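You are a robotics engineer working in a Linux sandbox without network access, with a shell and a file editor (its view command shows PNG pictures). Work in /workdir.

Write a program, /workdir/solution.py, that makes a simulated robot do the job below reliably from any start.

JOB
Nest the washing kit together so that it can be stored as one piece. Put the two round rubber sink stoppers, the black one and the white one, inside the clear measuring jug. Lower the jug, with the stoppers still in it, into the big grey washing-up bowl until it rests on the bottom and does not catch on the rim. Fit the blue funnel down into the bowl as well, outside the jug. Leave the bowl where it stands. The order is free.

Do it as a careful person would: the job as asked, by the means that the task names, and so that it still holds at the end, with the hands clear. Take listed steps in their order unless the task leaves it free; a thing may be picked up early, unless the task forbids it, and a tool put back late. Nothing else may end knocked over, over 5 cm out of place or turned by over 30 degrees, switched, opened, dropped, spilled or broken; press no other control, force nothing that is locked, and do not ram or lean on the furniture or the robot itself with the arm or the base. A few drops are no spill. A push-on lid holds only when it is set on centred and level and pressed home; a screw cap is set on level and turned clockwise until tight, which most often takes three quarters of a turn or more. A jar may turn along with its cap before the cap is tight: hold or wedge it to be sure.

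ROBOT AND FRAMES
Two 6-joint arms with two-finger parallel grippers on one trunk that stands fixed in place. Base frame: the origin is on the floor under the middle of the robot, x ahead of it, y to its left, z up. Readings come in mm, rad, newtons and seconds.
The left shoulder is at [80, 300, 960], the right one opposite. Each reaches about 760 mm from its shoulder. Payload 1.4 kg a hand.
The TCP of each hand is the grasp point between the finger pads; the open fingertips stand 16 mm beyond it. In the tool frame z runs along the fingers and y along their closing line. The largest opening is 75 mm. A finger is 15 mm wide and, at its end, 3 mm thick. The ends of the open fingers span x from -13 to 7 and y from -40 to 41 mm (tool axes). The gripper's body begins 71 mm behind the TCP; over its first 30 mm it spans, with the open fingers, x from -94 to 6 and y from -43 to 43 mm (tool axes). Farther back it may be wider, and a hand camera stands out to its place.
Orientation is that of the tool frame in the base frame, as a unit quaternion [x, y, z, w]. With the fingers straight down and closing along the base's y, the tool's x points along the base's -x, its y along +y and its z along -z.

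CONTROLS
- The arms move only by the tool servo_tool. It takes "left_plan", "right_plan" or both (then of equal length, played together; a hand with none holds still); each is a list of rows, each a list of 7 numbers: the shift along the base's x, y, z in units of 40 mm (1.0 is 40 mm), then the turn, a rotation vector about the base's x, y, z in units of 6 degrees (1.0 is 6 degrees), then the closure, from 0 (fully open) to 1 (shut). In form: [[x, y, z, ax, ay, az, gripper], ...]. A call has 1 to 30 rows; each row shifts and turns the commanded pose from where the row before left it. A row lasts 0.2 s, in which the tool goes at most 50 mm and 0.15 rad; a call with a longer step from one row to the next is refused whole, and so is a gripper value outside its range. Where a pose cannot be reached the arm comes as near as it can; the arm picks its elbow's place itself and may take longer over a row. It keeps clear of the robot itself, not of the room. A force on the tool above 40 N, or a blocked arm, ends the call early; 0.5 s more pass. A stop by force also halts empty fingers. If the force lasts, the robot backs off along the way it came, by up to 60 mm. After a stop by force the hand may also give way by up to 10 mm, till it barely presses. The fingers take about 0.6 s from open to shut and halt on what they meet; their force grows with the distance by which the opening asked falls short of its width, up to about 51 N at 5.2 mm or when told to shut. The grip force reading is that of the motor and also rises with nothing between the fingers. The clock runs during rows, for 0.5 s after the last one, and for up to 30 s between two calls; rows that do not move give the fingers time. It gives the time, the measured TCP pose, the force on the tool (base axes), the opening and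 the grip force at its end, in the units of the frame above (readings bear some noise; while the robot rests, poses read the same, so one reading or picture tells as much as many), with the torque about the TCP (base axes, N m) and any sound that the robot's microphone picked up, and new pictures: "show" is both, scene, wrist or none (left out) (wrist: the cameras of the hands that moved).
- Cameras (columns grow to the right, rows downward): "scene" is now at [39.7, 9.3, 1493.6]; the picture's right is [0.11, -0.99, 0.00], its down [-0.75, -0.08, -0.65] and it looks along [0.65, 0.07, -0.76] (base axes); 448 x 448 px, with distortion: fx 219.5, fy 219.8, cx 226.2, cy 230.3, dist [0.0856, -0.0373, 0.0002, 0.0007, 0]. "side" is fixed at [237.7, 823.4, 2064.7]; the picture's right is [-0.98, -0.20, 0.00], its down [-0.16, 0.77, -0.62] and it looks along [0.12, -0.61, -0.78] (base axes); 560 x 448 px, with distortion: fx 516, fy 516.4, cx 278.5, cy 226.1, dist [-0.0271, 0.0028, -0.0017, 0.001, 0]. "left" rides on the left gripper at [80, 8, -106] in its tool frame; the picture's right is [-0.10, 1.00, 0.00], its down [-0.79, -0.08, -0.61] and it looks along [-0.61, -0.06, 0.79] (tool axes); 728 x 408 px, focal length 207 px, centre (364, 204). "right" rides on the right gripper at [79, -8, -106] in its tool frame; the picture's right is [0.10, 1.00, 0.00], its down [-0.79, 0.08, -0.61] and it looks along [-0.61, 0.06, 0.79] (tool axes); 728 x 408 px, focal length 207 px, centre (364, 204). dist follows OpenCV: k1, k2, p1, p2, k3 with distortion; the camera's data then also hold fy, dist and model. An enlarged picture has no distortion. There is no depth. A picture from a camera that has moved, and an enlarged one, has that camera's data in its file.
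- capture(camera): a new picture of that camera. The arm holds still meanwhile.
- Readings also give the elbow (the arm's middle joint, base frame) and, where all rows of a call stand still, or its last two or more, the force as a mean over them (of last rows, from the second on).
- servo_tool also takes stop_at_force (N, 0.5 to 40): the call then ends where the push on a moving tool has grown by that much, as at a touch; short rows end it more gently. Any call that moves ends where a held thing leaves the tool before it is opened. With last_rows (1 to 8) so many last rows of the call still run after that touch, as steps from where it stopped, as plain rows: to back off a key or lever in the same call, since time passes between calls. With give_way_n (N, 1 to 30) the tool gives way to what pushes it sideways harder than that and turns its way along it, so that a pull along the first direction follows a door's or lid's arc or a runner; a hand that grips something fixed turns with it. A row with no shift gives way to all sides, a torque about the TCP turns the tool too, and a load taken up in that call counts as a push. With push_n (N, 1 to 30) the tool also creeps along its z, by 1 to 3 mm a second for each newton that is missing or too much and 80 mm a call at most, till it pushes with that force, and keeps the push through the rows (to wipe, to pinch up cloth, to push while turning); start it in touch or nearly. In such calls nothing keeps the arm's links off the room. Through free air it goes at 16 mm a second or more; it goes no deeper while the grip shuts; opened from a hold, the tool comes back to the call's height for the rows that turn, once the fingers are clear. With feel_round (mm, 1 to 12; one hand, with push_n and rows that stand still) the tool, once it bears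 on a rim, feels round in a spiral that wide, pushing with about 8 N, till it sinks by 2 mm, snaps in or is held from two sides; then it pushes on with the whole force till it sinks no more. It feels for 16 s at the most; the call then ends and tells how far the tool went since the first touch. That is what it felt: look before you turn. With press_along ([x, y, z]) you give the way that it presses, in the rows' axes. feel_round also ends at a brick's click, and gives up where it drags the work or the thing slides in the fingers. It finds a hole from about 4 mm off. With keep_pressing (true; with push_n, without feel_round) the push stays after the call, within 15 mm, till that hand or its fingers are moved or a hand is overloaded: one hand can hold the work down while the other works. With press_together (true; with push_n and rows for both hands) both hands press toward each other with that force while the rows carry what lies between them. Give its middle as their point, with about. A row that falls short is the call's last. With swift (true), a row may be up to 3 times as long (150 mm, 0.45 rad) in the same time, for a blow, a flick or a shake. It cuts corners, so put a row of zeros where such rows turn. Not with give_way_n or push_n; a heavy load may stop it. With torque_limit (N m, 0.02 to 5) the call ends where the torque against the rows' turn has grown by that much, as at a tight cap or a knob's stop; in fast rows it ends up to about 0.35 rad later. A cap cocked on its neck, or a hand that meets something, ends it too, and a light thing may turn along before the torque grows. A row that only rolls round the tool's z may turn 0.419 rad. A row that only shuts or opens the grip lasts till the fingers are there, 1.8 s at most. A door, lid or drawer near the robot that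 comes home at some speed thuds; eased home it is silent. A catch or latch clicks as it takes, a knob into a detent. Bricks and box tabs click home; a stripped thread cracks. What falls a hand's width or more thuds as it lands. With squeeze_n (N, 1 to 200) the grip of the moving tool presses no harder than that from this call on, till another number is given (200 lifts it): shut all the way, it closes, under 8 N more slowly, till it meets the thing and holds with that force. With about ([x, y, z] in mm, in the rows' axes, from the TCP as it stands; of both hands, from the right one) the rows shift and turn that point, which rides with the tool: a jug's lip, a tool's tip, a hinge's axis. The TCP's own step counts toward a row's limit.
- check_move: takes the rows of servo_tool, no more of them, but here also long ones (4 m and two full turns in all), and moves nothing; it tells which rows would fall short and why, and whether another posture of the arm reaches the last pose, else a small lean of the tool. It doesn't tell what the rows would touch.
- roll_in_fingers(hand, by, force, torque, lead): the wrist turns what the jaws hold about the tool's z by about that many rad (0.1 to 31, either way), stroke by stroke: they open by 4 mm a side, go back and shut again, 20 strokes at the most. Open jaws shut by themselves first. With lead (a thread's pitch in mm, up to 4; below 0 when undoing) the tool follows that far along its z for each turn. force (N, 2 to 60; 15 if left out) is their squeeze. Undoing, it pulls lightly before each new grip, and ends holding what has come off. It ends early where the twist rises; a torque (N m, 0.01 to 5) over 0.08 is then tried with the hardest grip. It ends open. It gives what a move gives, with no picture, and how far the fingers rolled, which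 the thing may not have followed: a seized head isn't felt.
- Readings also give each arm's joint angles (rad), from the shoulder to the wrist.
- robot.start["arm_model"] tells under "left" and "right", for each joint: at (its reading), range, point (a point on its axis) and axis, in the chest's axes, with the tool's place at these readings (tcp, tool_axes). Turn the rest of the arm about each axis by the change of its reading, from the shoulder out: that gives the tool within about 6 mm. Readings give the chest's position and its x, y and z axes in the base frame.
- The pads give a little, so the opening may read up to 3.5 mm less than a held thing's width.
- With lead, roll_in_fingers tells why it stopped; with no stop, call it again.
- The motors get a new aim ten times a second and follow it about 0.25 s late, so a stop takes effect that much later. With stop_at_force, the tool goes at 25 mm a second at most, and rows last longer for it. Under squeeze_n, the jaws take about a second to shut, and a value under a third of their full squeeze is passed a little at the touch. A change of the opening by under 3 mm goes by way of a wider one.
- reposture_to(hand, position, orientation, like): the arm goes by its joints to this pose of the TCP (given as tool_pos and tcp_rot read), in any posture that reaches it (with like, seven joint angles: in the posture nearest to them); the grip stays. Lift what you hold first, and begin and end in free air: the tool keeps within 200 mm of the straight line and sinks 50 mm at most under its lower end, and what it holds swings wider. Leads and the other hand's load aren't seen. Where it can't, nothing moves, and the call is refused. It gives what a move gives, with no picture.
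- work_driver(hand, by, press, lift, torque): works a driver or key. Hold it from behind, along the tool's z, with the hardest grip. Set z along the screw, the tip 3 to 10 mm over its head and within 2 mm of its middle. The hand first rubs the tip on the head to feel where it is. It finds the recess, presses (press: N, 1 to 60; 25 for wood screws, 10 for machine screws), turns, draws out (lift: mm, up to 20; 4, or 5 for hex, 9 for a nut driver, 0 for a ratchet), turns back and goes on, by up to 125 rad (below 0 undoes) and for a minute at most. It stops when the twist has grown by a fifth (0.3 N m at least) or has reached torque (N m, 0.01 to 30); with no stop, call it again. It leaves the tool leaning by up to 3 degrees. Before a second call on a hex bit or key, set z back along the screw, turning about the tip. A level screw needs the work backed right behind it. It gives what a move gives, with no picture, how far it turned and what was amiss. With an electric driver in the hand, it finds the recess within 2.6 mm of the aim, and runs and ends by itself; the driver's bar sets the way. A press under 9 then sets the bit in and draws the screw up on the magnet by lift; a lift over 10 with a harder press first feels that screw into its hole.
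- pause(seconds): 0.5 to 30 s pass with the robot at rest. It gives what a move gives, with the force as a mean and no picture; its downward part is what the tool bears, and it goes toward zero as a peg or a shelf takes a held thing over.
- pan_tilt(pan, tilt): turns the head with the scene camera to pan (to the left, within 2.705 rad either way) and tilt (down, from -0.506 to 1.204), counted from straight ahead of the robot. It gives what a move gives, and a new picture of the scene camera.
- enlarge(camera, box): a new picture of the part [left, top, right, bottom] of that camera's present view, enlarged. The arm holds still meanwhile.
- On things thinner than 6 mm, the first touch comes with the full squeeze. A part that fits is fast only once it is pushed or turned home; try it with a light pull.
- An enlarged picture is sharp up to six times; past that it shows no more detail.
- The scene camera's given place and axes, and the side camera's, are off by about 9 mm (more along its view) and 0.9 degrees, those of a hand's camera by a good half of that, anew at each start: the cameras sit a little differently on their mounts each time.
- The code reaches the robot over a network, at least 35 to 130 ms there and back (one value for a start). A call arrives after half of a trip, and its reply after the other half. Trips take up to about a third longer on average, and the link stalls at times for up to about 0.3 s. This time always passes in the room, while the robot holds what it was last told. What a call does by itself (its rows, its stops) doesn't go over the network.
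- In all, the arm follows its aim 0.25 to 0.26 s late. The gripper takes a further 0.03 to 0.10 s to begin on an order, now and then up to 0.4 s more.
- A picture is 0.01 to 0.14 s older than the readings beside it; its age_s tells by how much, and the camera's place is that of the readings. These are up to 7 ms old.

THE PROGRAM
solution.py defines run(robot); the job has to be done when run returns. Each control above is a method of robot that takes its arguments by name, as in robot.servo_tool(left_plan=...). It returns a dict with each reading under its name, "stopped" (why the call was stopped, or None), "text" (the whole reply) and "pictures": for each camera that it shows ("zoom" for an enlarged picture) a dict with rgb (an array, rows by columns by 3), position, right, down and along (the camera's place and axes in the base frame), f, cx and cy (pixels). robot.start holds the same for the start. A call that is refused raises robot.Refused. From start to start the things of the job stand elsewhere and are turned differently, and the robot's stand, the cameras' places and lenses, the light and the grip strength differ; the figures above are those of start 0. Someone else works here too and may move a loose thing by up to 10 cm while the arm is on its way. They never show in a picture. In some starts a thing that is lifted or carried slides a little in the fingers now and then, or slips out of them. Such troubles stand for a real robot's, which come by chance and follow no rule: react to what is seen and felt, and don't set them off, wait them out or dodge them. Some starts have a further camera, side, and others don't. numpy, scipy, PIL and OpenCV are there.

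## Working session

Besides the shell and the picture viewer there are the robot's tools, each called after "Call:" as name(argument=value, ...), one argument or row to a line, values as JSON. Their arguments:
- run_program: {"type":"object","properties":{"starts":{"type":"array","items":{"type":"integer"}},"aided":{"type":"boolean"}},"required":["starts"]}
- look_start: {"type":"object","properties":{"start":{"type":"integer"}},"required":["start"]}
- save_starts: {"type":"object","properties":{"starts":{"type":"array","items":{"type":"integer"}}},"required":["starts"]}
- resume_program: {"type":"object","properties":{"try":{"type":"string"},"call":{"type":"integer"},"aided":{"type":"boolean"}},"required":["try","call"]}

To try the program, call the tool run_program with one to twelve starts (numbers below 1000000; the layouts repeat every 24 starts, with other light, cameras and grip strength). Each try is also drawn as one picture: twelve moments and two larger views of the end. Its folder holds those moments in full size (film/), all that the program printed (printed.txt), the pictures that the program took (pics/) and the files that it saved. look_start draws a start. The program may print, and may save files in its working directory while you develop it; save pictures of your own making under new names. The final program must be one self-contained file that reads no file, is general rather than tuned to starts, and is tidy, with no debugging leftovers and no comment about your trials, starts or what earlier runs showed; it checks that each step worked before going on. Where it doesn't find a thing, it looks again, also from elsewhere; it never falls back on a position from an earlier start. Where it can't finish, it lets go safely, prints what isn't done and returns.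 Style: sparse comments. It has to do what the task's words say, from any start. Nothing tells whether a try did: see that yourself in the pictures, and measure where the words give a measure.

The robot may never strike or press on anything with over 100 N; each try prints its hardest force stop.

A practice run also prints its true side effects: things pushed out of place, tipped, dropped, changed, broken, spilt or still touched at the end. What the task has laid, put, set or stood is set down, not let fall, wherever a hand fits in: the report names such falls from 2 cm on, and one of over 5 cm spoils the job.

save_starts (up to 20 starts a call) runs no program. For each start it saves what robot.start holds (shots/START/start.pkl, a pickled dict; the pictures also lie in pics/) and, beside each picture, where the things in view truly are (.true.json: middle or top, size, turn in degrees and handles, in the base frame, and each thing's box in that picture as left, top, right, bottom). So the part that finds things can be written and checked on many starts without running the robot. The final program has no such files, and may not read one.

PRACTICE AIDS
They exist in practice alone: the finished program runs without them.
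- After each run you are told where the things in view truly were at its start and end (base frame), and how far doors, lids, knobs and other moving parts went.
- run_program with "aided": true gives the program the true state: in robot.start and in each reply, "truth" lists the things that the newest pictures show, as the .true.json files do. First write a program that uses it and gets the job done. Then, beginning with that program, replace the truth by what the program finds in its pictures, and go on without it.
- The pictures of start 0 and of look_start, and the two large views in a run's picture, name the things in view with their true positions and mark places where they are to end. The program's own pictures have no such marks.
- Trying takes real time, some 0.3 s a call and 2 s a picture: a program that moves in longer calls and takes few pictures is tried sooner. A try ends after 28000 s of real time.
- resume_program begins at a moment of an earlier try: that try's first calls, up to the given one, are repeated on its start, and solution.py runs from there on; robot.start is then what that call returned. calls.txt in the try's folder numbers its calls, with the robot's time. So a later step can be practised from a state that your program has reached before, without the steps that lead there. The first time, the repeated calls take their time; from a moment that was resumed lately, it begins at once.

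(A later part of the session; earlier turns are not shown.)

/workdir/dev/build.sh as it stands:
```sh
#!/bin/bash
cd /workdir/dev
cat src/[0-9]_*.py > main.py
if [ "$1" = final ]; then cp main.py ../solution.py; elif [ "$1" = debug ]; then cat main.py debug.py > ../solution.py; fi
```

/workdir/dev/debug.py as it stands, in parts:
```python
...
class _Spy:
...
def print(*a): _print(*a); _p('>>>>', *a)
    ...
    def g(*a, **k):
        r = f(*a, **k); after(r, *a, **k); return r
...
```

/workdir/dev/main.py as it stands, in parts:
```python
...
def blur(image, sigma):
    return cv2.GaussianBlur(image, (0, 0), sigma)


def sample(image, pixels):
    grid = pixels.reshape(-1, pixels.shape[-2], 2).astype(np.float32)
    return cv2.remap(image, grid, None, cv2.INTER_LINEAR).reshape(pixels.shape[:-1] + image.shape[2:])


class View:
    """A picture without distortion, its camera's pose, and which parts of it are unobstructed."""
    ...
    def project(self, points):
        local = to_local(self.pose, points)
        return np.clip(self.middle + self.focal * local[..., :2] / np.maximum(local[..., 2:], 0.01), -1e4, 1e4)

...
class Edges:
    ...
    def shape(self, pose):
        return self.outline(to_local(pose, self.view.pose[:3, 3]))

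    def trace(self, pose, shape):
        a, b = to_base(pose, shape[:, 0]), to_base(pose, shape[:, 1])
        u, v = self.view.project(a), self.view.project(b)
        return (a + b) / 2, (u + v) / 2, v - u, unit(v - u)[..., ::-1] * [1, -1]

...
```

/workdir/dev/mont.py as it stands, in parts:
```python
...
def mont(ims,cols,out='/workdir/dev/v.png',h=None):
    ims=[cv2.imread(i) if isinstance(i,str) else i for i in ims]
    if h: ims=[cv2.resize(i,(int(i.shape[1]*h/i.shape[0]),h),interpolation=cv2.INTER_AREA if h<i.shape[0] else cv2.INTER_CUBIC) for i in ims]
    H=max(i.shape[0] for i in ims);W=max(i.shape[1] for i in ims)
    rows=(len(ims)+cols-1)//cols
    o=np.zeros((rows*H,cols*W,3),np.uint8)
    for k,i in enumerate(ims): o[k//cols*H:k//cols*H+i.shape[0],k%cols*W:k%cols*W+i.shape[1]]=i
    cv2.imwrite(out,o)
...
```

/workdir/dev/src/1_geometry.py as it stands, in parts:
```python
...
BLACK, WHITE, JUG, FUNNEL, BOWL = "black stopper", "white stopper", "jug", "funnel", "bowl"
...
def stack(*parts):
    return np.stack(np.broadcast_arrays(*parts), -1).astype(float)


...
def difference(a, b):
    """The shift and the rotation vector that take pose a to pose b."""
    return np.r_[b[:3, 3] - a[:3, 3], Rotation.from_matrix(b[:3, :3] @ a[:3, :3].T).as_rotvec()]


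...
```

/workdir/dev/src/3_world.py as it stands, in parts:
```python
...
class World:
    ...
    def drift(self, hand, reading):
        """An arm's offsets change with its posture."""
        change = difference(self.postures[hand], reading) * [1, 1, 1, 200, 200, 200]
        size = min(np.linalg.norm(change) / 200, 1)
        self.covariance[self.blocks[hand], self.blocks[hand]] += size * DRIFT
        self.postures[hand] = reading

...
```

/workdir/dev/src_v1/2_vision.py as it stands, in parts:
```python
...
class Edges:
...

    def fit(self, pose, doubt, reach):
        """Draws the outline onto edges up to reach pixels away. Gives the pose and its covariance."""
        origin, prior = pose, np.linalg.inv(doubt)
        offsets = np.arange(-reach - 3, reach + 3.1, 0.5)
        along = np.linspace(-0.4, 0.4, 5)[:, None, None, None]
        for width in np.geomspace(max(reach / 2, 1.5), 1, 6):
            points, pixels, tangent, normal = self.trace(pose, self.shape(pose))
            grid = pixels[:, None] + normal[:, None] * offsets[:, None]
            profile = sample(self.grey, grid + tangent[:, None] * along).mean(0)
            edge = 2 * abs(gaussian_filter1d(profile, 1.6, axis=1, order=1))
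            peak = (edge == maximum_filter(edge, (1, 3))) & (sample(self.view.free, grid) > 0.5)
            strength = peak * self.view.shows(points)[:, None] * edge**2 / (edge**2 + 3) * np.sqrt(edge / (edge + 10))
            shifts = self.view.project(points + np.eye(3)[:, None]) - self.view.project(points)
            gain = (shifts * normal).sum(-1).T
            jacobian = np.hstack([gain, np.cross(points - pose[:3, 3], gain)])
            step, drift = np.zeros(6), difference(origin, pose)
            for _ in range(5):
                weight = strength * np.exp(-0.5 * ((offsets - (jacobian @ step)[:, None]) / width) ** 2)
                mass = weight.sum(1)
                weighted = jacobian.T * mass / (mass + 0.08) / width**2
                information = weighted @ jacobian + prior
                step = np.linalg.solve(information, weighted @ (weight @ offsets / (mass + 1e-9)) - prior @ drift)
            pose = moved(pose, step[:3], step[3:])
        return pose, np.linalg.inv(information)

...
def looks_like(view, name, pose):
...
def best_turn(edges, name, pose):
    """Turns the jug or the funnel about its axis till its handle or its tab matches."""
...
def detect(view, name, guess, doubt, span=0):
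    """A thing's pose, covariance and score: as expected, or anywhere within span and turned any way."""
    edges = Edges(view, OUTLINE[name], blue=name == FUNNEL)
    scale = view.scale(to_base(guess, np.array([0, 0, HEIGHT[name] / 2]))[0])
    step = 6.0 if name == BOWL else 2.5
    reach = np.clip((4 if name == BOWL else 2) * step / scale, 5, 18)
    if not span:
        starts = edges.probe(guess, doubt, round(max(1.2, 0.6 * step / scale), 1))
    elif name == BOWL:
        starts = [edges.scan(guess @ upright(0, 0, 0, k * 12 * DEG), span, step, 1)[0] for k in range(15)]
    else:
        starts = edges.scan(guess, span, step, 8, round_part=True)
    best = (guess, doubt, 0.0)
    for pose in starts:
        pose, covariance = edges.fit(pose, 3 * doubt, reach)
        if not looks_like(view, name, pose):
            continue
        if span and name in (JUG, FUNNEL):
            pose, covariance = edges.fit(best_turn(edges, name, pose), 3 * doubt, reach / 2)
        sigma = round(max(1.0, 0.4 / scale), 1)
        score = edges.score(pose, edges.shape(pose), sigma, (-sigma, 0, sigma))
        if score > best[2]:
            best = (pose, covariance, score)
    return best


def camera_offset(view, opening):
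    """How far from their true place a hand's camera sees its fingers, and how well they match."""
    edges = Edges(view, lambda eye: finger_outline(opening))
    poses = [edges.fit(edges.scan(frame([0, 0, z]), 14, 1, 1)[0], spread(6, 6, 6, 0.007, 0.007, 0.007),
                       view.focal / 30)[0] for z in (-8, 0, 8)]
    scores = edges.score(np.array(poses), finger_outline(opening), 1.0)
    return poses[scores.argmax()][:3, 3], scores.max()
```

```bash
cd /workdir/dev; sed -i 's/size \* DRIFT/size * 0.006**2 * np.eye(6)/; /^DRIFT/d' src/3_world.py; python - <<'E'
p='src/3_world.py'; s=open(p).read().rstrip()+'\n'; open(p,'w').write(s)
E
./build.sh; grep -h "grip jug" ../runs/00[89]*/trace.txt | cut -c1-200; cat > lv.py <<'E'
import pickle,glob,numpy as np,cv2,main
def views(pat):
    for d in sorted(glob.glob('/workdir/runs/'+pat)):
        L=pickle.load(open(d+'/log.pkl','rb'))[1]; tr={}
        for l in open(d+'/trace.txt'):
            w=l.split('] ',1)[-1].split()
            if w and w[0].startswith('#'): tr[int(w[0][1:])]=w[1:]
        for i,(v,name,guess,doubt,span,res,t) in enumerate(L):
            def mk(v=v):
                V=main.View.__new__(main.View); V.__dict__.update(v); V.rgb=cv2.imdecode(v['rgb'],1).astype(np.float32)
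                h,w=V.rgb.shape[:2]; V.free=np.unpackbits(v['free'])[:h*w].reshape(h,w).astype(np.float32); return V
            yield dict(run=d.split('/')[-1],i=i,kind=tr.get(i,['search','scene']),view=mk,name=name,guess=guess,doubt=doubt,span=span,res=res,true=t)
E
python - <<'E'
from lv import *; from mont import mont
ims=[r['view']().rgb[:,:,::-1].astype(np.uint8) for r in views('009*') if r['kind'][0]=='grip' and r['name']=='jug']
mont(ims[:9],3,h=408)
E
```

```text
[ 96 154.9] #42 grip jug True q 0.70 vis 0.56 [-2.  -0.8  2.1  4.7 -1.6  5. ] w 3.5 est [ 550.4 -250.2  878.5] 2 true [ 545. -252.  873.    2.]
[ 99 160.1] #44 grip jug True q 0.56 vis 0.54 [ 3.9  1.  -3.6  0.5  1.3  1.3] w 3.5 est [ 337.   -73.2 1044.4] 5 true [ 336.1  -70.6 1033.     6. ]
[112 179.2] #44 grip jug True q 0.57 vis 0.61 [-8.3 -3.1  6.6  1.8 -2.3 -1.6] w 4.2 est [ 557.4 -118.7  885. ] 2 true [ 553.  -117.8  879.     2. ]
[115 183.8] #46 grip jug True q 0.55 vis 0.62 [-0.2  3.6 -0.1 -9.1  1.2 -5.8] w 4.2 est [ 345.9  -38.6 1039.4] 2 true [ 348.   -40.6 1031.     4. ]
[114 179.1] #44 grip jug True q 0.69 vis 0.64 [-3.8  4.2  4.6 -2.   0.7 -0.8] w 5.8 est [ 661.7 -344.8  880.3] 2 true [ 660.6 -345.8  876.     3. ]
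[117 184.6] #46 grip jug True q 0.67 vis 0.65 [-2.9 -0.9  5.1 -1.1 -1.6 -1.4] w 5.4 est [ 435.4 -153.1 1045. ] 6 true [ 442.4 -155.9 1036.     6. ]
[109 175.1] #47 grip jug True q 0.71 vis 0.48 [ 1.6  1.6 -2.9  0.9 -0.2  2.8] w 3.8 est [ 645.1 -298.9  884.2] 2 true [ 643.3 -300.1  878.     2. ]
[112 181.4] #49 grip jug True q 0.52 vis 0.55 [-1.6  2.8 16.1 -6.8 -4.3 -1. ] w 2.9 est [ 370.8  -51.1 1021.8] 8 true [ 372.4  -56.7 1006.     6. ]
[108 185.2] #43 grip jug True q 0.59 vis 0.59 [-4.1 -0.8 19.6 -2.5 -7.5 -3.2] w 3.3 est [ 685.5 -305.   878.1] 7 true [ 681.4 -300.7  881.     1. ]
[111 191.0] #45 grip jug False q 0.46 vis 0.53 [14.3 26.5  1.6 -3.5  3.3  9.6] w 3.0 est [ 415.4  -87.5 1034.1] 10 true [ 425.2  -74.7 1008.    16. ]
```

View /workdir/dev/v.png

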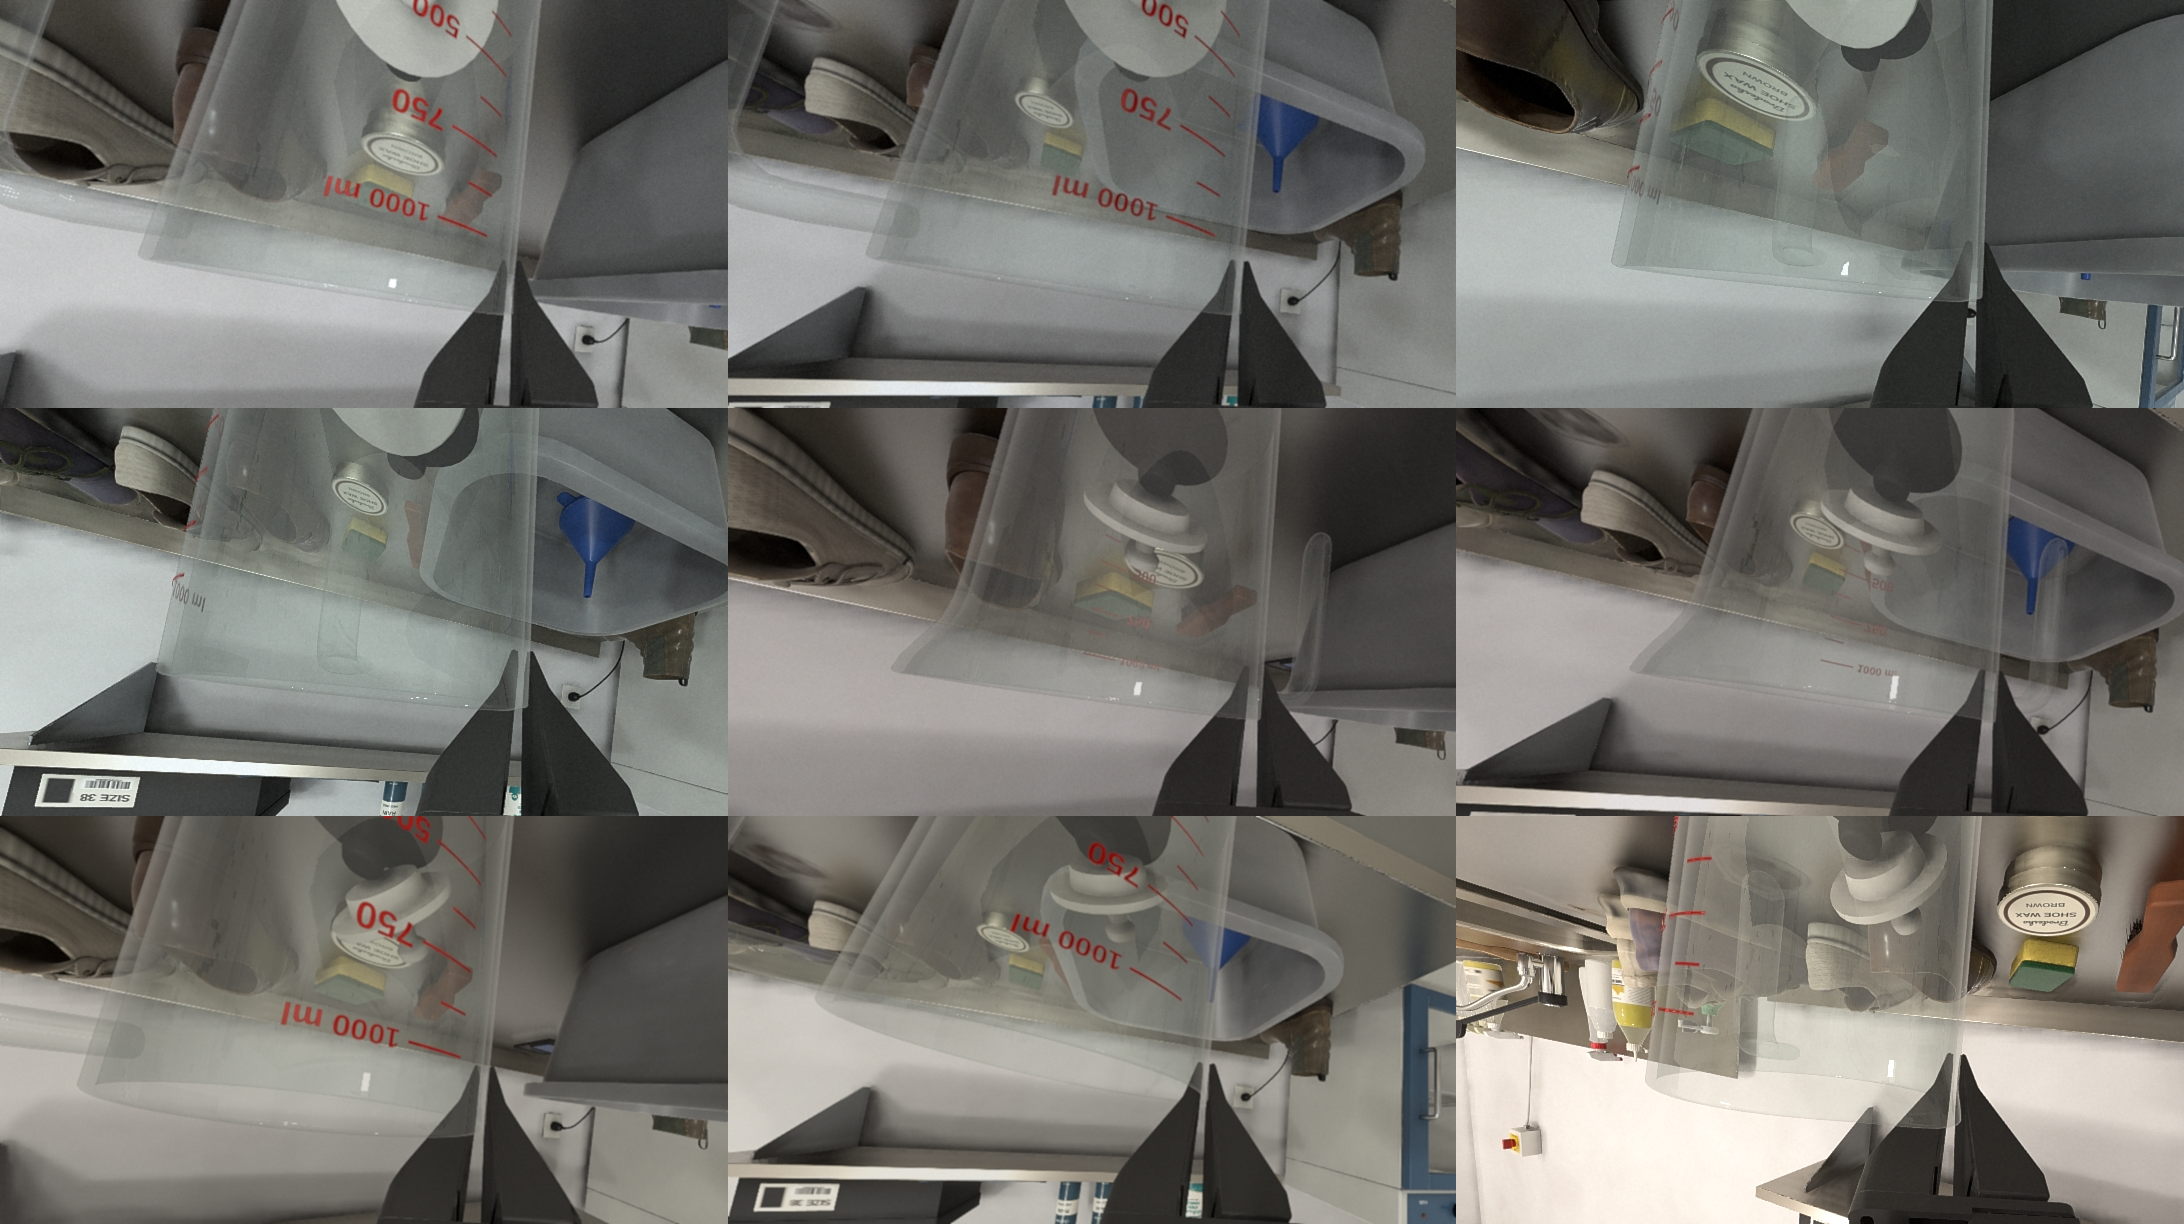

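```bash
cd /workdir/dev; python - <<'E'
p='src/2_vision.py'; s=open(p).read()
s=s.replace('''    def fit(self, pose, doubt, reach):
        """Draws the outline onto edges up to reach pixels away. Gives the pose and its covariance."""
        origin, prior = pose, np.linalg.inv(doubt)
''','''    def fit(self, pose, doubt, reach, expected=None):
        """Draws the outline onto edges up to reach pixels away. Gives the pose and its covariance."""
        origin, prior = pose if expected is None else expected, np.linalg.inv(doubt)
''')
s=s.replace("mass / (mass + 0.08) / width**2","mass / (mass + 0.08) / 2.5**2")
a=s.index("    best = (guess, doubt, 0.0)"); b=s.index("def camera_offset")
s=s[:a]+'''    best = (guess, doubt, 0.0)
    for pose in starts:
        pose, covariance = edges.fit(pose, 3 * doubt, reach, None if span else guess)
        if span and name in (JUG, FUNNEL):
            pose, covariance = edges.fit(best_turn(edges, name, pose), 3 * doubt, reach / 2)
        sigma = round(max(1.0, 0.4 / scale), 1)
        score = edges.score(pose, edges.shape(pose), sigma, (-sigma, 0, sigma))
        if not looks_like(view, name, pose):
            score -= 1 if span else 0.1
        if not span:
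            score -= 0.003 * difference(guess, pose) @ np.linalg.solve(doubt, difference(guess, pose))
        if score > best[2]:
            best = (pose, covariance, score)
    return best


'''+s[b:]
open(p,'w').write(s)
E
./build.sh; cat > tr.py <<'E'
from lv import *; from main import *; import sys
from multiprocessing import Pool
np.set_printoptions(precision=1,suppress=True,linewidth=220)
R=[r for r in views('009*') if r['span']==0 and r['name'] in (JUG,FUNNEL) and r['kind'][1]!='scene']
k=np.array([1,1,1,57,57,57])
def f(i):
    r=R[i]; v=r['view'](); p,c,s=detect(v,r['name'],r['guess'],r['doubt'])
    return '%s #%d %s %s old %.2f %s new %.2f %s sd %s'%(r['run'][4:],r['i'],r['kind'][0],r['name'],r['res'][2],difference(r['guess'],r['res'][0])*k,s,difference(r['guess'],p)*k,np.sqrt(np.diag(c))*k)
for l in Pool(4).map(f,range(len(R))):
    if 'grip' in l or 'start5' in l or 'start14' in l: print(l)
E
nproc; time OMP_NUM_THREADS=1 python tr.py
```

```text
2
start0 #35 grip funnel old 0.94 [ 0.4  1.  -0.7 -1.  -0.3 -1. ] new 0.94 [ 0.4  1.  -0.8 -0.2 -0.2  0.2] sd [0.5 0.3 0.7 2.9 1.6 4. ]
start0 #37 grip funnel old 0.93 [-0.1  0.1 -0.1 -1.3 -0.2 -1.7] new 0.93 [-0.1  0.  -0.1 -0.1 -0.   0. ] sd [0.5 0.3 0.8 2.9 1.7 4. ]
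start0 #42 grip jug old 0.70 [-2.  -0.8  2.1  4.6 -1.6  5. ] new 0.67 [-1.9 -1.   2.1  1.2 -1.9  1.7] sd [0.4 0.4 0.3 0.3 0.2 0.3]
start0 #44 grip jug old 0.56 [ 3.9  1.  -3.6  0.5  1.3  1.3] new 0.56 [ 3.8  1.4 -3.5 -2.5  1.  -1.3] sd [0.4 0.4 0.3 0.3 0.2 0.3]
start12 #35 grip funnel old 0.91 [-0.3  0.1  0.4 -2.8  0.  -3.8] new 0.91 [-0.3  0.1  0.4 -0.1 -0.   0. ] sd [0.6 0.3 0.8 2.9 1.6 4. ]
start12 #37 grip funnel old 0.89 [-0.1 -0.3 -0.2  3.  -0.4  4.3] new 0.89 [-0.1 -0.3  0.   0.  -0.4 -0. ] sd [0.6 0.4 0.8 2.8 1.5 4.1]
start12 #44 grip jug old 0.57 [-8.3 -3.1  6.6  1.8 -2.2 -1.6] new 0.57 [-8.3 -3.4  6.8  1.7 -2.2 -1.7] sd [0.4 0.4 0.3 0.3 0.2 0.3]
start12 #46 grip jug old 0.55 [-0.2  3.6 -0.1 -9.1  1.2 -5.8] new 0.53 [ 1.4  3.6 -2.3 -0.4  1.   2.1] sd [0.4 0.4 0.3 0.3 0.2 0.3]
start14 #22 sight jug old 0.67 [-2.9 -7.9  2.8 -0.6 -0.1  2.6] new 0.66 [-2.8 -7.9  2.8 -0.6 -0.1  2.5] sd [0.5 0.4 0.4 0.2 0.2 0.4]
start14 #29 sight jug old 0.68 [0.1 2.8 3.4 0.4 0.1 1.6] new 0.68 [0.1 2.8 3.4 0.4 0.1 1.5] sd [0.5 0.4 0.4 0.2 0.2 0.4]
start14 #32 sight funnel old 0.91 [  7.    0.6  -1.3   1.6   0.4 -18. ] new 0.91 [ 7.   0.6 -1.2  1.6 -0.1  1. ] sd [ 0.6  0.4  1.   0.3  1.1 14.6]
start14 #33 sight funnel old 0.95 [ 3.  -0.7 -2.7 -1.1 -0.3  3.8] new 0.95 [ 1.8  0.  -2.6 -0.6  0.6 -0.2] sd [ 3.8  2.1  0.6  1.1  2.  14.7]
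start14 #34 sight funnel old 0.91 [  1.8  -3.7   1.   -1.4  -2.6 -16.4] new 0.90 [-1.8 -1.4  0.7 -0.7 -0.9 -0.9] sd [ 4.3  2.7  0.6  1.   1.6 14.5]
start14 #35 grip funnel old 0.93 [-6.2  0.2 13.7  0.2 -8.  -1. ] new 0.90 [-4.6  0.7  9.8  1.1 -5.8 -0.3] sd [4.2 1.  9.6 4.3 4.9 2.1]
start14 #37 grip funnel old 0.94 [ 0.3  0.2 -0.4  0.8  0.8  0.5] new 0.95 [-1.1 -0.1  2.6  0.  -1.1 -0.1] sd [4.2 1.  9.5 4.4 5.2 2.4]
start14 #39 sight jug old 0.70 [-4.   1.6  1.2  0.1  0.5  1.2] new 0.69 [-3.9  1.5  1.2  0.   0.5  1.1] sd [0.6 0.3 0.4 0.2 0.2 0.5]
start14 #40 sight jug old 0.65 [ 3.7 -4.2  1.5 -1.4 -1.6  1.5] new 0.64 [ 3.7 -4.1  1.5 -1.3 -1.6  1.5] sd [0.7 0.5 0.3 0.2 0.2 0.6]
start14 #41 sight jug old 0.64 [-3.5  1.   1.8 -0.6 -0.6 -2.1] new 0.63 [-3.5  1.   1.8 -0.6 -0.6 -1.7] sd [0.5 0.3 0.2 0.2 0.2 0.6]
start14 #42 sight jug old 0.68 [ 5.7  4.6  2.5  0.4 -1.9 -0.7] new 0.67 [ 3.9  4.3  2.3  0.2 -1.7 -0.1] sd [0.5 0.3 0.2 0.2 0.2 0.7]
start14 #43 sight jug old 0.71 [-5.2 -2.2 -1.1 -0.6  1.  -0.6] new 0.70 [-5.1 -2.1 -1.1 -0.6  1.  -0.6] sd [0.6 0.4 0.2 0.2 0.2 0.6]
start14 #44 grip jug old 0.69 [-3.8  4.2  4.6 -1.9  0.7 -0.8] new 0.69 [-3.9  4.2  4.7 -2.   0.6 -0.8] sd [0.4 0.4 0.4 0.5 0.2 0.4]
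start14 #46 grip jug old 0.67 [-2.9 -0.9  5.1 -1.1 -1.6 -1.4] new 0.67 [-2.9 -0.9  5.1 -1.  -1.6 -1.3] sd [0.4 0.4 0.4 0.5 0.2 0.4]
start19 #36 grip funnel old 0.91 [-1.  -1.   0.3  3.8 -1.5  2.1] new 0.91 [-1.  -1.   0.3  0.1 -1.1 -0.3] sd [1.9 0.5 3.7 4.1 2.7 2.7]
start19 #38 grip funnel old 0.91 [-0.4  1.6 12.1  0.2 -3.9  1.4] new 0.90 [-0.1  1.7 11.2 -0.7 -4.   0.7] sd [1.5 0.4 2.9 3.8 2.5 2.9]
start19 #47 grip jug old 0.71 [ 1.6  1.6 -2.9  0.9 -0.2  2.8] new 0.73 [ 1.6  1.5 -2.9  0.  -0.3  2. ] sd [0.4 0.4 0.3 2.7 0.3 2.1]
start19 #49 grip jug old 0.52 [-1.6  2.8 16.1 -6.8 -4.3 -1. ] new 0.46 [-1.5  2.8 15.9 -6.3 -4.2 -0.6] sd [0.4 0.4 0.4 0.4 0.2 0.3]
start4 #36 grip funnel old 0.96 [-0.7 -0.5  0.4 -1.3 -1.6 -0.7] new 0.95 [-0.8 -0.5  0.5 -0.  -1.4 -0.1] sd [1.9 0.5 3.7 4.4 2.1 2.3]
start4 #38 grip funnel old 0.92 [-0.   0.  -0.2 -4.3 -0.5 -2.2] new 0.91 [-0.2 -0.1  0.1 -0.  -0.4  0. ] sd [1.9 0.5 3.7 4.4 2.1 2.3]
start4 #43 grip jug old 0.59 [-4.1 -0.8 19.6 -2.5 -7.4 -3.2] new 0.57 [ 1.4  2.4 12.8  7.4 -7.1  5. ] sd [0.5 0.5 0.5 0.3 0.2 0.3]
start4 #45 grip jug old 0.46 [14.3 26.5  1.6 -3.5  3.3  9.6] new 0.39 [13.8 24.6  3.1 -3.9  3.2  9.4] sd [0.5 0.5 0.6 0.3 0.2 0.3]
start5 #22 sight jug old 0.63 [ 4.7 -7.3  3.5  0.1 -0.5  1.2] new 0.62 [ 4.7 -7.3  3.5  0.1 -0.5  1.1] sd [0.5 0.4 0.3 0.2 0.2 0.7]
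start5 #34 sight jug old 0.62 [ 0.8 -1.8  3.9  0.3  0.1  0.1] new 0.62 [ 0.8 -1.8  4.   0.3  0.1  0.1] sd [0.5 0.4 0.3 0.2 0.2 0.7]
start5 #37 sight funnel old 0.93 [11.9  2.3 20.9  1.  -6.2  9. ] new 0.91 [11.8  2.3 20.8  1.5 -5.7  0.3] sd [ 0.7  0.4  0.7  1.4  1.3 13.7]
start5 #38 sight funnel old 0.85 [-9.5 10.8 11.3  3.7 -1.3 -5.4] new 0.83 [-6.7 10.1 10.7  3.7 -0.9 -2.4] sd [ 4.9  1.3  0.8  0.7  2.2 14.6]
start5 #39 sight funnel old 0.91 [-3.7  1.2  1.6  0.4 -0.2 -1.4] new 0.91 [-2.6  0.9  1.8  0.4 -0.2 -0.7] sd [ 5.4  1.4  0.8  0.6  1.9 14.5]
start5 #40 grip funnel old 0.91 [-11.4  -3.1  20.9  -5.9 -16.5  -4.5] new 0.88 [ 0.8 -0.4 -3.  -0.5  1.1  0.4] sd [ 5.1  1.2 10.3  4.5  5.   1.9]
start5 #42 grip funnel old 0.94 [ 4.4  0.8 -7.9  1.5  4.2  1.5] new 0.94 [ 4.3  0.8 -8.  -0.2  4.2  0.4] sd [1.9 0.6 3.3 4.2 2.3 2.7]
real	0m14.829s
user	0m25.748s
sys	0m2.243s
```

```bash
cd /workdir/dev; python - <<'E'
from lv import *; from mont import mont
import collections
G=collections.defaultdict(list)
for r in views('00[89]*'):
    if r['kind'][:2]==['sight','scene'] and r['name']=='jug': G[r['run']].append(cv2.resize(r['view']().rgb[:,:,::-1].astype(np.uint8),(330,330)))
print({k:len(v) for k,v in G.items()})
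ims=[v[min(i,len(v)-1)] for i in range(4) for v in G.values()]
mont(ims,len(G),h=300)
E
```

```text
Traceback (most recent call last):
  File "<stdin>", line 4, in <module>
  File "/workdir/dev/lv.py", line 5, in views
    for l in open(d+'/trace.txt'):
             ~~~~^^^^^^^^^^^^^^^^
FileNotFoundError: [Errno 2] No such file or directory: '/workdir/runs/008_start1/trace.txt'
```

View /workdir/dev/v.png

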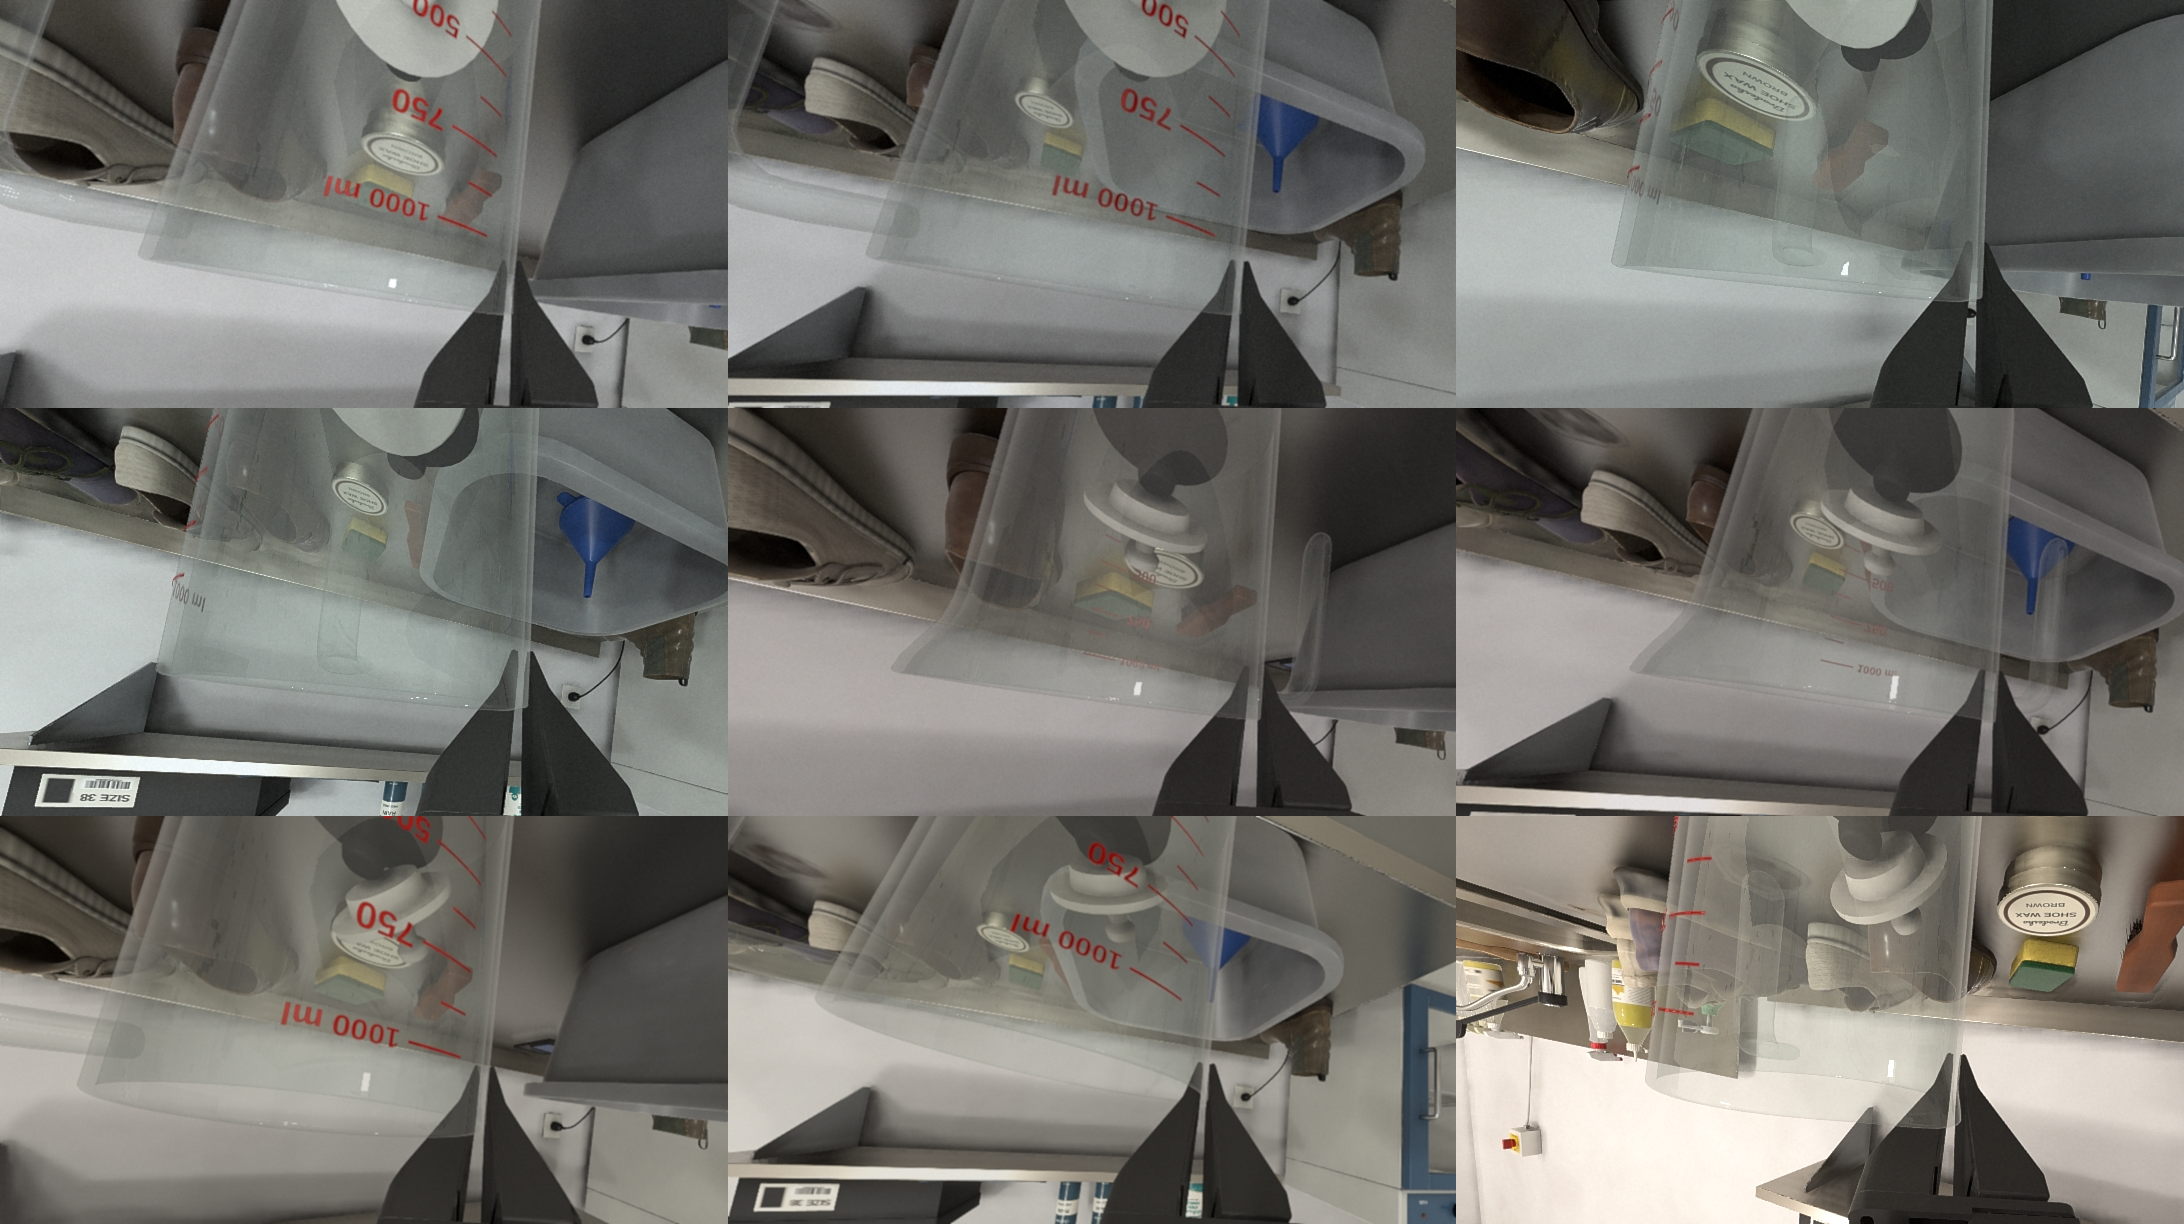

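```bash
cd /workdir/dev; python - <<'E'
from lv import *; from mont import mont; from main import *
import collections
G=collections.defaultdict(list); P=collections.defaultdict(list)
for r in views('009*'):
    if r['kind'][:2]==['sight','scene'] and r['name']=='jug':
        v=r['view'](); G[r['run']].append(cv2.resize(v.rgb[:,:,::-1].astype(np.uint8),(330,330))[50:280,60:270])
        c=r['res'][0][:3,3]+[0,0,28]; g=np.arange(-44,45,2.); X=stack(g,g[:,None],0); 
        p=blur(sample(v.rgb,v.project(c+X@v.pose[:3,:3].T))[...,0],1.5); P[r['run']].append(np.log(p[np.linalg.norm(X,axis=-1)<45]/np.median(v.rgb[...,0])))
for k,p in P.items(): print(k,[np.round(np.percentile(b-a,[12,88]),2) for a,b in zip(p,p[1:3])],[np.round(np.percentile(a,[8,50,92]),2) for a in p[:3]])
ims=[v[min(i,len(v)-1)] for i in range(3) for v in G.values()]
mont(ims,len(G),h=230)
E
```

```text
009_start0 [array([-0.38, -0.  ]), array([-0.03,  0.67])] [array([-0.07,  0.04,  0.14]), array([-0.44, -0.1 ,  0.11]), array([-0.45,  0.03,  0.52])]
009_start12 [array([-0.42,  0.  ]), array([-0.06,  0.69])] [array([-0.03,  0.08,  0.17]), array([-0.45, -0.06,  0.09]), array([-0.43,  0.07,  0.55])]
009_start14 [array([-0.27,  0.05]), array([-0.04,  0.13])] [array([-0.13,  0.03,  0.14]), array([-0.33, -0.09,  0.16]), array([-0.37, -0.08,  0.32])]
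009_start19 [array([-0.31,  0.05]), array([-0.03,  0.35])] [array([-0.04,  0.07,  0.16]), array([-0.32,  0.01,  0.18]), array([-0.35,  0.04,  0.47])]
009_start4 [array([-0.38,  0.03]), array([-0.03,  0.24])] [array([-0.09,  0.09,  0.19]), array([-0.45, -0.07,  0.18]), array([-0.48, -0.03,  0.36])]
009_start5 [array([-0.31,  0.05]), array([-0.05,  0.24])] [array([0.01, 0.1 , 0.16]), array([-0.24,  0.03,  0.16]), array([-0.26,  0.03,  0.45])]
```

```bash
cd /workdir/dev; grep -H "grip .* stopper" ../runs/009*/trace.txt | cut -c13-170; grep -h "!!\|>>>>" ../runs/009*/trace.txt | cut -c1-200; head -c 1500 ../runs/009_start4/calls.txt
```

```text
start0/trace.txt:[ 34  48.4] #21 grip black stopper True q 0.94 vis 0.77 [ 0.   1.6  0.1  0.2  0.2 -0.6] w 16.0 est [ 434. -192.  888.] 1 true [ 434. -193.  8
start0/trace.txt:[ 37  52.6] #23 grip black stopper True q 0.77 vis 0.77 [-0.1  0.   0.2 -1.8 -0.  -2.3] w 16.0 est [ 517.2 -264.7 1045.2] 7 true [ 519. -265.
start0/trace.txt:[ 56  82.4] #28 grip white stopper True q 0.92 vis 0.73 [ 0.  -0.   0.  -0.8 -0.1 -3.4] w 16.3 est [ 439.4 -341.1  887.9] 0 true [ 439. -343.
start0/trace.txt:[ 59  85.8] #30 grip white stopper True q 0.92 vis 0.73 [ 0.1 -0.  -0.1  0.9  0.1  2.8] w 16.3 est [ 519.7 -367.8 1035.4] 9 true [ 517. -368.
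start12/trace.txt:[ 34  51.7] #21 grip black stopper True q 0.86 vis 0.73 [-0.1  0.5  0.2  0.1  0.1 -0.1] w 16.4 est [ 407.1 -105.2  888.9] 0 true [ 409. -111
start12/trace.txt:[ 37  55.5] #23 grip black stopper True q 0.85 vis 0.73 [ 0.1 -0.1 -0.1 -0.3  0.1 -0.6] w 16.4 est [ 525.3 -240.4 1010. ] 4 true [ 527. -242
start12/trace.txt:[ 57  89.8] #28 grip white stopper True q 0.95 vis 0.73 [-0.4  0.7  0.5 -0.1  0.1  0. ] w 16.6 est [ 478.6 -347.   888.9] 0 true [ 478. -351
start12/trace.txt:[ 60  93.2] #30 grip white stopper True q 0.87 vis 0.73 [ 0.1 -0.  -0.2 -1.6  0.2 -4.6] w 16.6 est [ 520.1 -247.9 1018.2] 5 true [ 518. -251
start14/trace.txt:[ 34  50.4] #21 grip black stopper True q 0.93 vis 0.77 [-0.1  0.2  0.3  3.4 -0.1  5.1] w 16.3 est [ 522.3 -251.9  888.9] 0 true [ 526. -254
start14/trace.txt:[ 37  54.3] #23 grip black stopper True q 0.83 vis 0.77 [ 0.1 -0.1 -0.1  0.1  0.1 -0.1] w 16.3 est [ 586.7 -453.  1001.8] 6 true [ 589. -452
start14/trace.txt:[ 55  85.0] #28 grip white stopper True q 0.93 vis 0.77 [-0.2 -0.7  0.5  1.6  0.   2.6] w 16.0 est [ 515.1 -447.9  887.3] 0 true [ 518. -449
start14/trace.txt:[ 58  87.9] #30 grip white stopper True q 0.88 vis 0.75 [-0.1 -0.1  0.1  1.3 -0.1  1.9] w 16.0 est [ 577.4 -450.9 1002.8] 5 true [ 580. -452
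start19/trace.txt:[ 34  49.4] #21 grip black stopper True q 0.95 vis 0.77 [-0.3  2.8  0.1 -0.5 -0.  -0.2] w 16.0 est [ 538.1 -279.2  888. ] 0 true [ 536. -281
start19/trace.txt:[ 37  53.1] #23 grip black stopper True q 0.82 vis 0.77 [ 0.  -0.3 -0.1 -0.6 -0.2 -1.8] w 16.0 est [ 583.5 -421.6 1012.7] 4 true [ 580. -422
start19/trace.txt:[ 55  85.4] #28 grip white stopper True q 0.95 vis 0.77 [-0.2  0.3  0.5 -1.7  0.1 -3. ] w 16.3 est [ 522.5 -432.9  887.9] 0 true [ 521. -435
start19/trace.txt:[ 58  88.4] #30 grip white stopper True q 0.92 vis 0.77 [-0.1  0.2 -0.  -0.4 -0.   0.2] w 16.0 est [ 584.  -429.9 1007.4] 6 true [ 580. -431
start4/trace.txt:[ 37  56.7] #21 grip black stopper True q 0.92 vis 0.77 [ 0.3  0.2 -0.4 -0.4  0.2 -0.9] w 16.2 est [ 533.6 -198.9  887.8] 0 true [ 531. -202.
start4/trace.txt:[ 40  59.9] #23 grip black stopper True q 0.92 vis 0.77 [-0.1  0.   0.3  2.  -0.1  3. ] w 16.2 est [ 573.9 -188.3 1002.6] 0 true [ 572. -191.
start4/trace.txt:[ 57  93.1] #28 grip white stopper True q 0.93 vis 0.77 [-0.1 -0.4 -0.2 -1.8  0.  -3. ] w 16.2 est [ 539.1 -429.2  887.8] 0 true [ 535. -431.
start4/trace.txt:[ 60  97.5] #30 grip white stopper True q 0.86 vis 0.77 [-0.   0.   0.2  0.2 -0.1  0.3] w 16.2 est [ 565.1 -182.4 1004.7] 1 true [ 562. -184.
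start5/trace.txt:[ 34  52.5] #21 grip black stopper True q 0.87 vis 0.79 [-0.4  0.6 -0.5  0.7 -1.  -1.7] w 16.1 est [ 578.3 -209.   887.5] 2 true [ 577. -214.
start5/trace.txt:[ 37  56.3] #23 grip black stopper True q 0.83 vis 0.81 [ 0.   0.1  0.2 -0.1  0.2  0. ] w 16.1 est [ 642.  -379.4 1002.6] 2 true [ 642. -383.
start5/trace.txt:[ 67 107.6] #33 grip white stopper True q 0.91 vis 0.81 [-0.1  1.   0.3  1.7 -0.1  0.9] w 16.1 est [ 560.9 -307.6  888.7] 0 true [ 560. -314.
start5/trace.txt:[ 70 110.8] #35 grip white stopper True q 0.78 vis 0.81 [ 0.7 -0.4 -1.8 -2.3 -0.1 -2.7] w 16.1 est [ 641.3 -377.7  994.9] 2 true [ 643. -382.
[108 181.1] >>>> cpu 40
[125 206.6] >>>> cpu 42
[125 204.7] >>>> cpu 43
[ 91 144.8]    !! None {'left hand out of reach, approached as far as the arm can': "row 1 (row 1: the arm can't take that pose from this posture; short by 0.0 mm and 0.052 rad)"}
[ 91 144.8] >>>> Trying again: the left arm fell short.
[117 194.1]    !! None {'right hand out of reach, approached as far as the arm can': "row 1 (row 1: the arm can't take that pose from this posture; short by 0.0 mm and 0.052 rad)"}
[117 194.1] >>>> Trying again: the right arm fell short.
[124 202.3] >>>> cpu 54
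[118 212.1] >>>> cpu 41
[ 53  85.7] >>>> Trying again: the white stopper is no longer where it was.
[ 96 164.2]    !! None {'left hand out of reach, approached as far as the arm can': "row 1 (row 1: the arm can't take that pose from this posture; short by 0.0 mm and 0.157 rad)"}
[ 96 164.2] >>>> Trying again: the left arm fell short.
[ 98 171.8]    !! None {'heard': 'thud, thud'}
[102 171.8] >>>> Traceback (most recent call last):
[102 171.8] >>>> cpu 39
1 5.8 s servo_tool
2 6.0 s enlarge
3 12.3 s servo_tool
4 12.4 s enlarge
5 14.0 s pan_tilt
6 14.1 s enlarge
7 18.9 s enlarge
8 19.7 s enlarge
9 20.9 s enlarge
10 22.1 s enlarge
11 23.4 s enlarge
12 23.7 s enlarge
13 26.3 s enlarge
14 29.2 s enlarge
15 31.0 s enlarge
16 31.9 s enlarge
17 32.8 s enlarge
18 33.5 s enlarge
19 34.4 s enlarge
20 34.7 s enlarge
21 35.5 s enlarge
22 36.2 s enlarge
23 37.1 s enlarge
24 42.4 s servo_tool
25 42.5 s enlarge
26 45.0 s servo_tool
27 45.2 s enlarge
28 47.5 s servo_tool
29 48.7 s servo_tool
30 49.7 s servo_tool
31 50.8 s servo_tool
32 51.8 s servo_tool
33 52.0 s enlarge
34 53.6 s servo_tool
35 55.6 s servo_tool
36 56.7 s servo_tool
37 56.8 s enlarge
38 59.9 s servo_tool
39 60.1 s enlarge
40 60.8 s enlarge
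41 66.8 s servo_tool
42 67.8 s servo_tool
43 69.5 s servo_tool
44 71.2 s servo_tool
45 77.2 s servo_tool
46 77.4 s enlarge
47 82.0 s servo_tool
48 82.2 s enlarge
49 84.7 s servo_tool
50 84.9 s enlarge
51 87.2 s servo_tool
52 88.3 s servo_tool
53 88.5 s enlarge
54 90.0 s servo_tool
55 92.0 s servo_tool
56 93.1 s servo_tool
57 93.2 s enlarge
58 97.5 s servo_tool
59 97.6 s enlarge
60 98.2 s enlarge
61 104.2 s servo_tool
62 105.2 s servo_tool
63 107.3 s servo_tool
64 109.0 s servo_tool
65 115.0 s servo_tool
66 115.1 s enlarge
67 120.1 s servo_tool
68 120.2 s enlarge
69 123.9 s servo_tool
70 124.1 s enlarge
71 126.5 s servo_tool
72 127.5 s servo_tool
73 128.6 s servo_tool
74 129.6 s servo_tool
75 130.7 s servo_tool
76 130.8 s enlarge
77 132.2 s s
```

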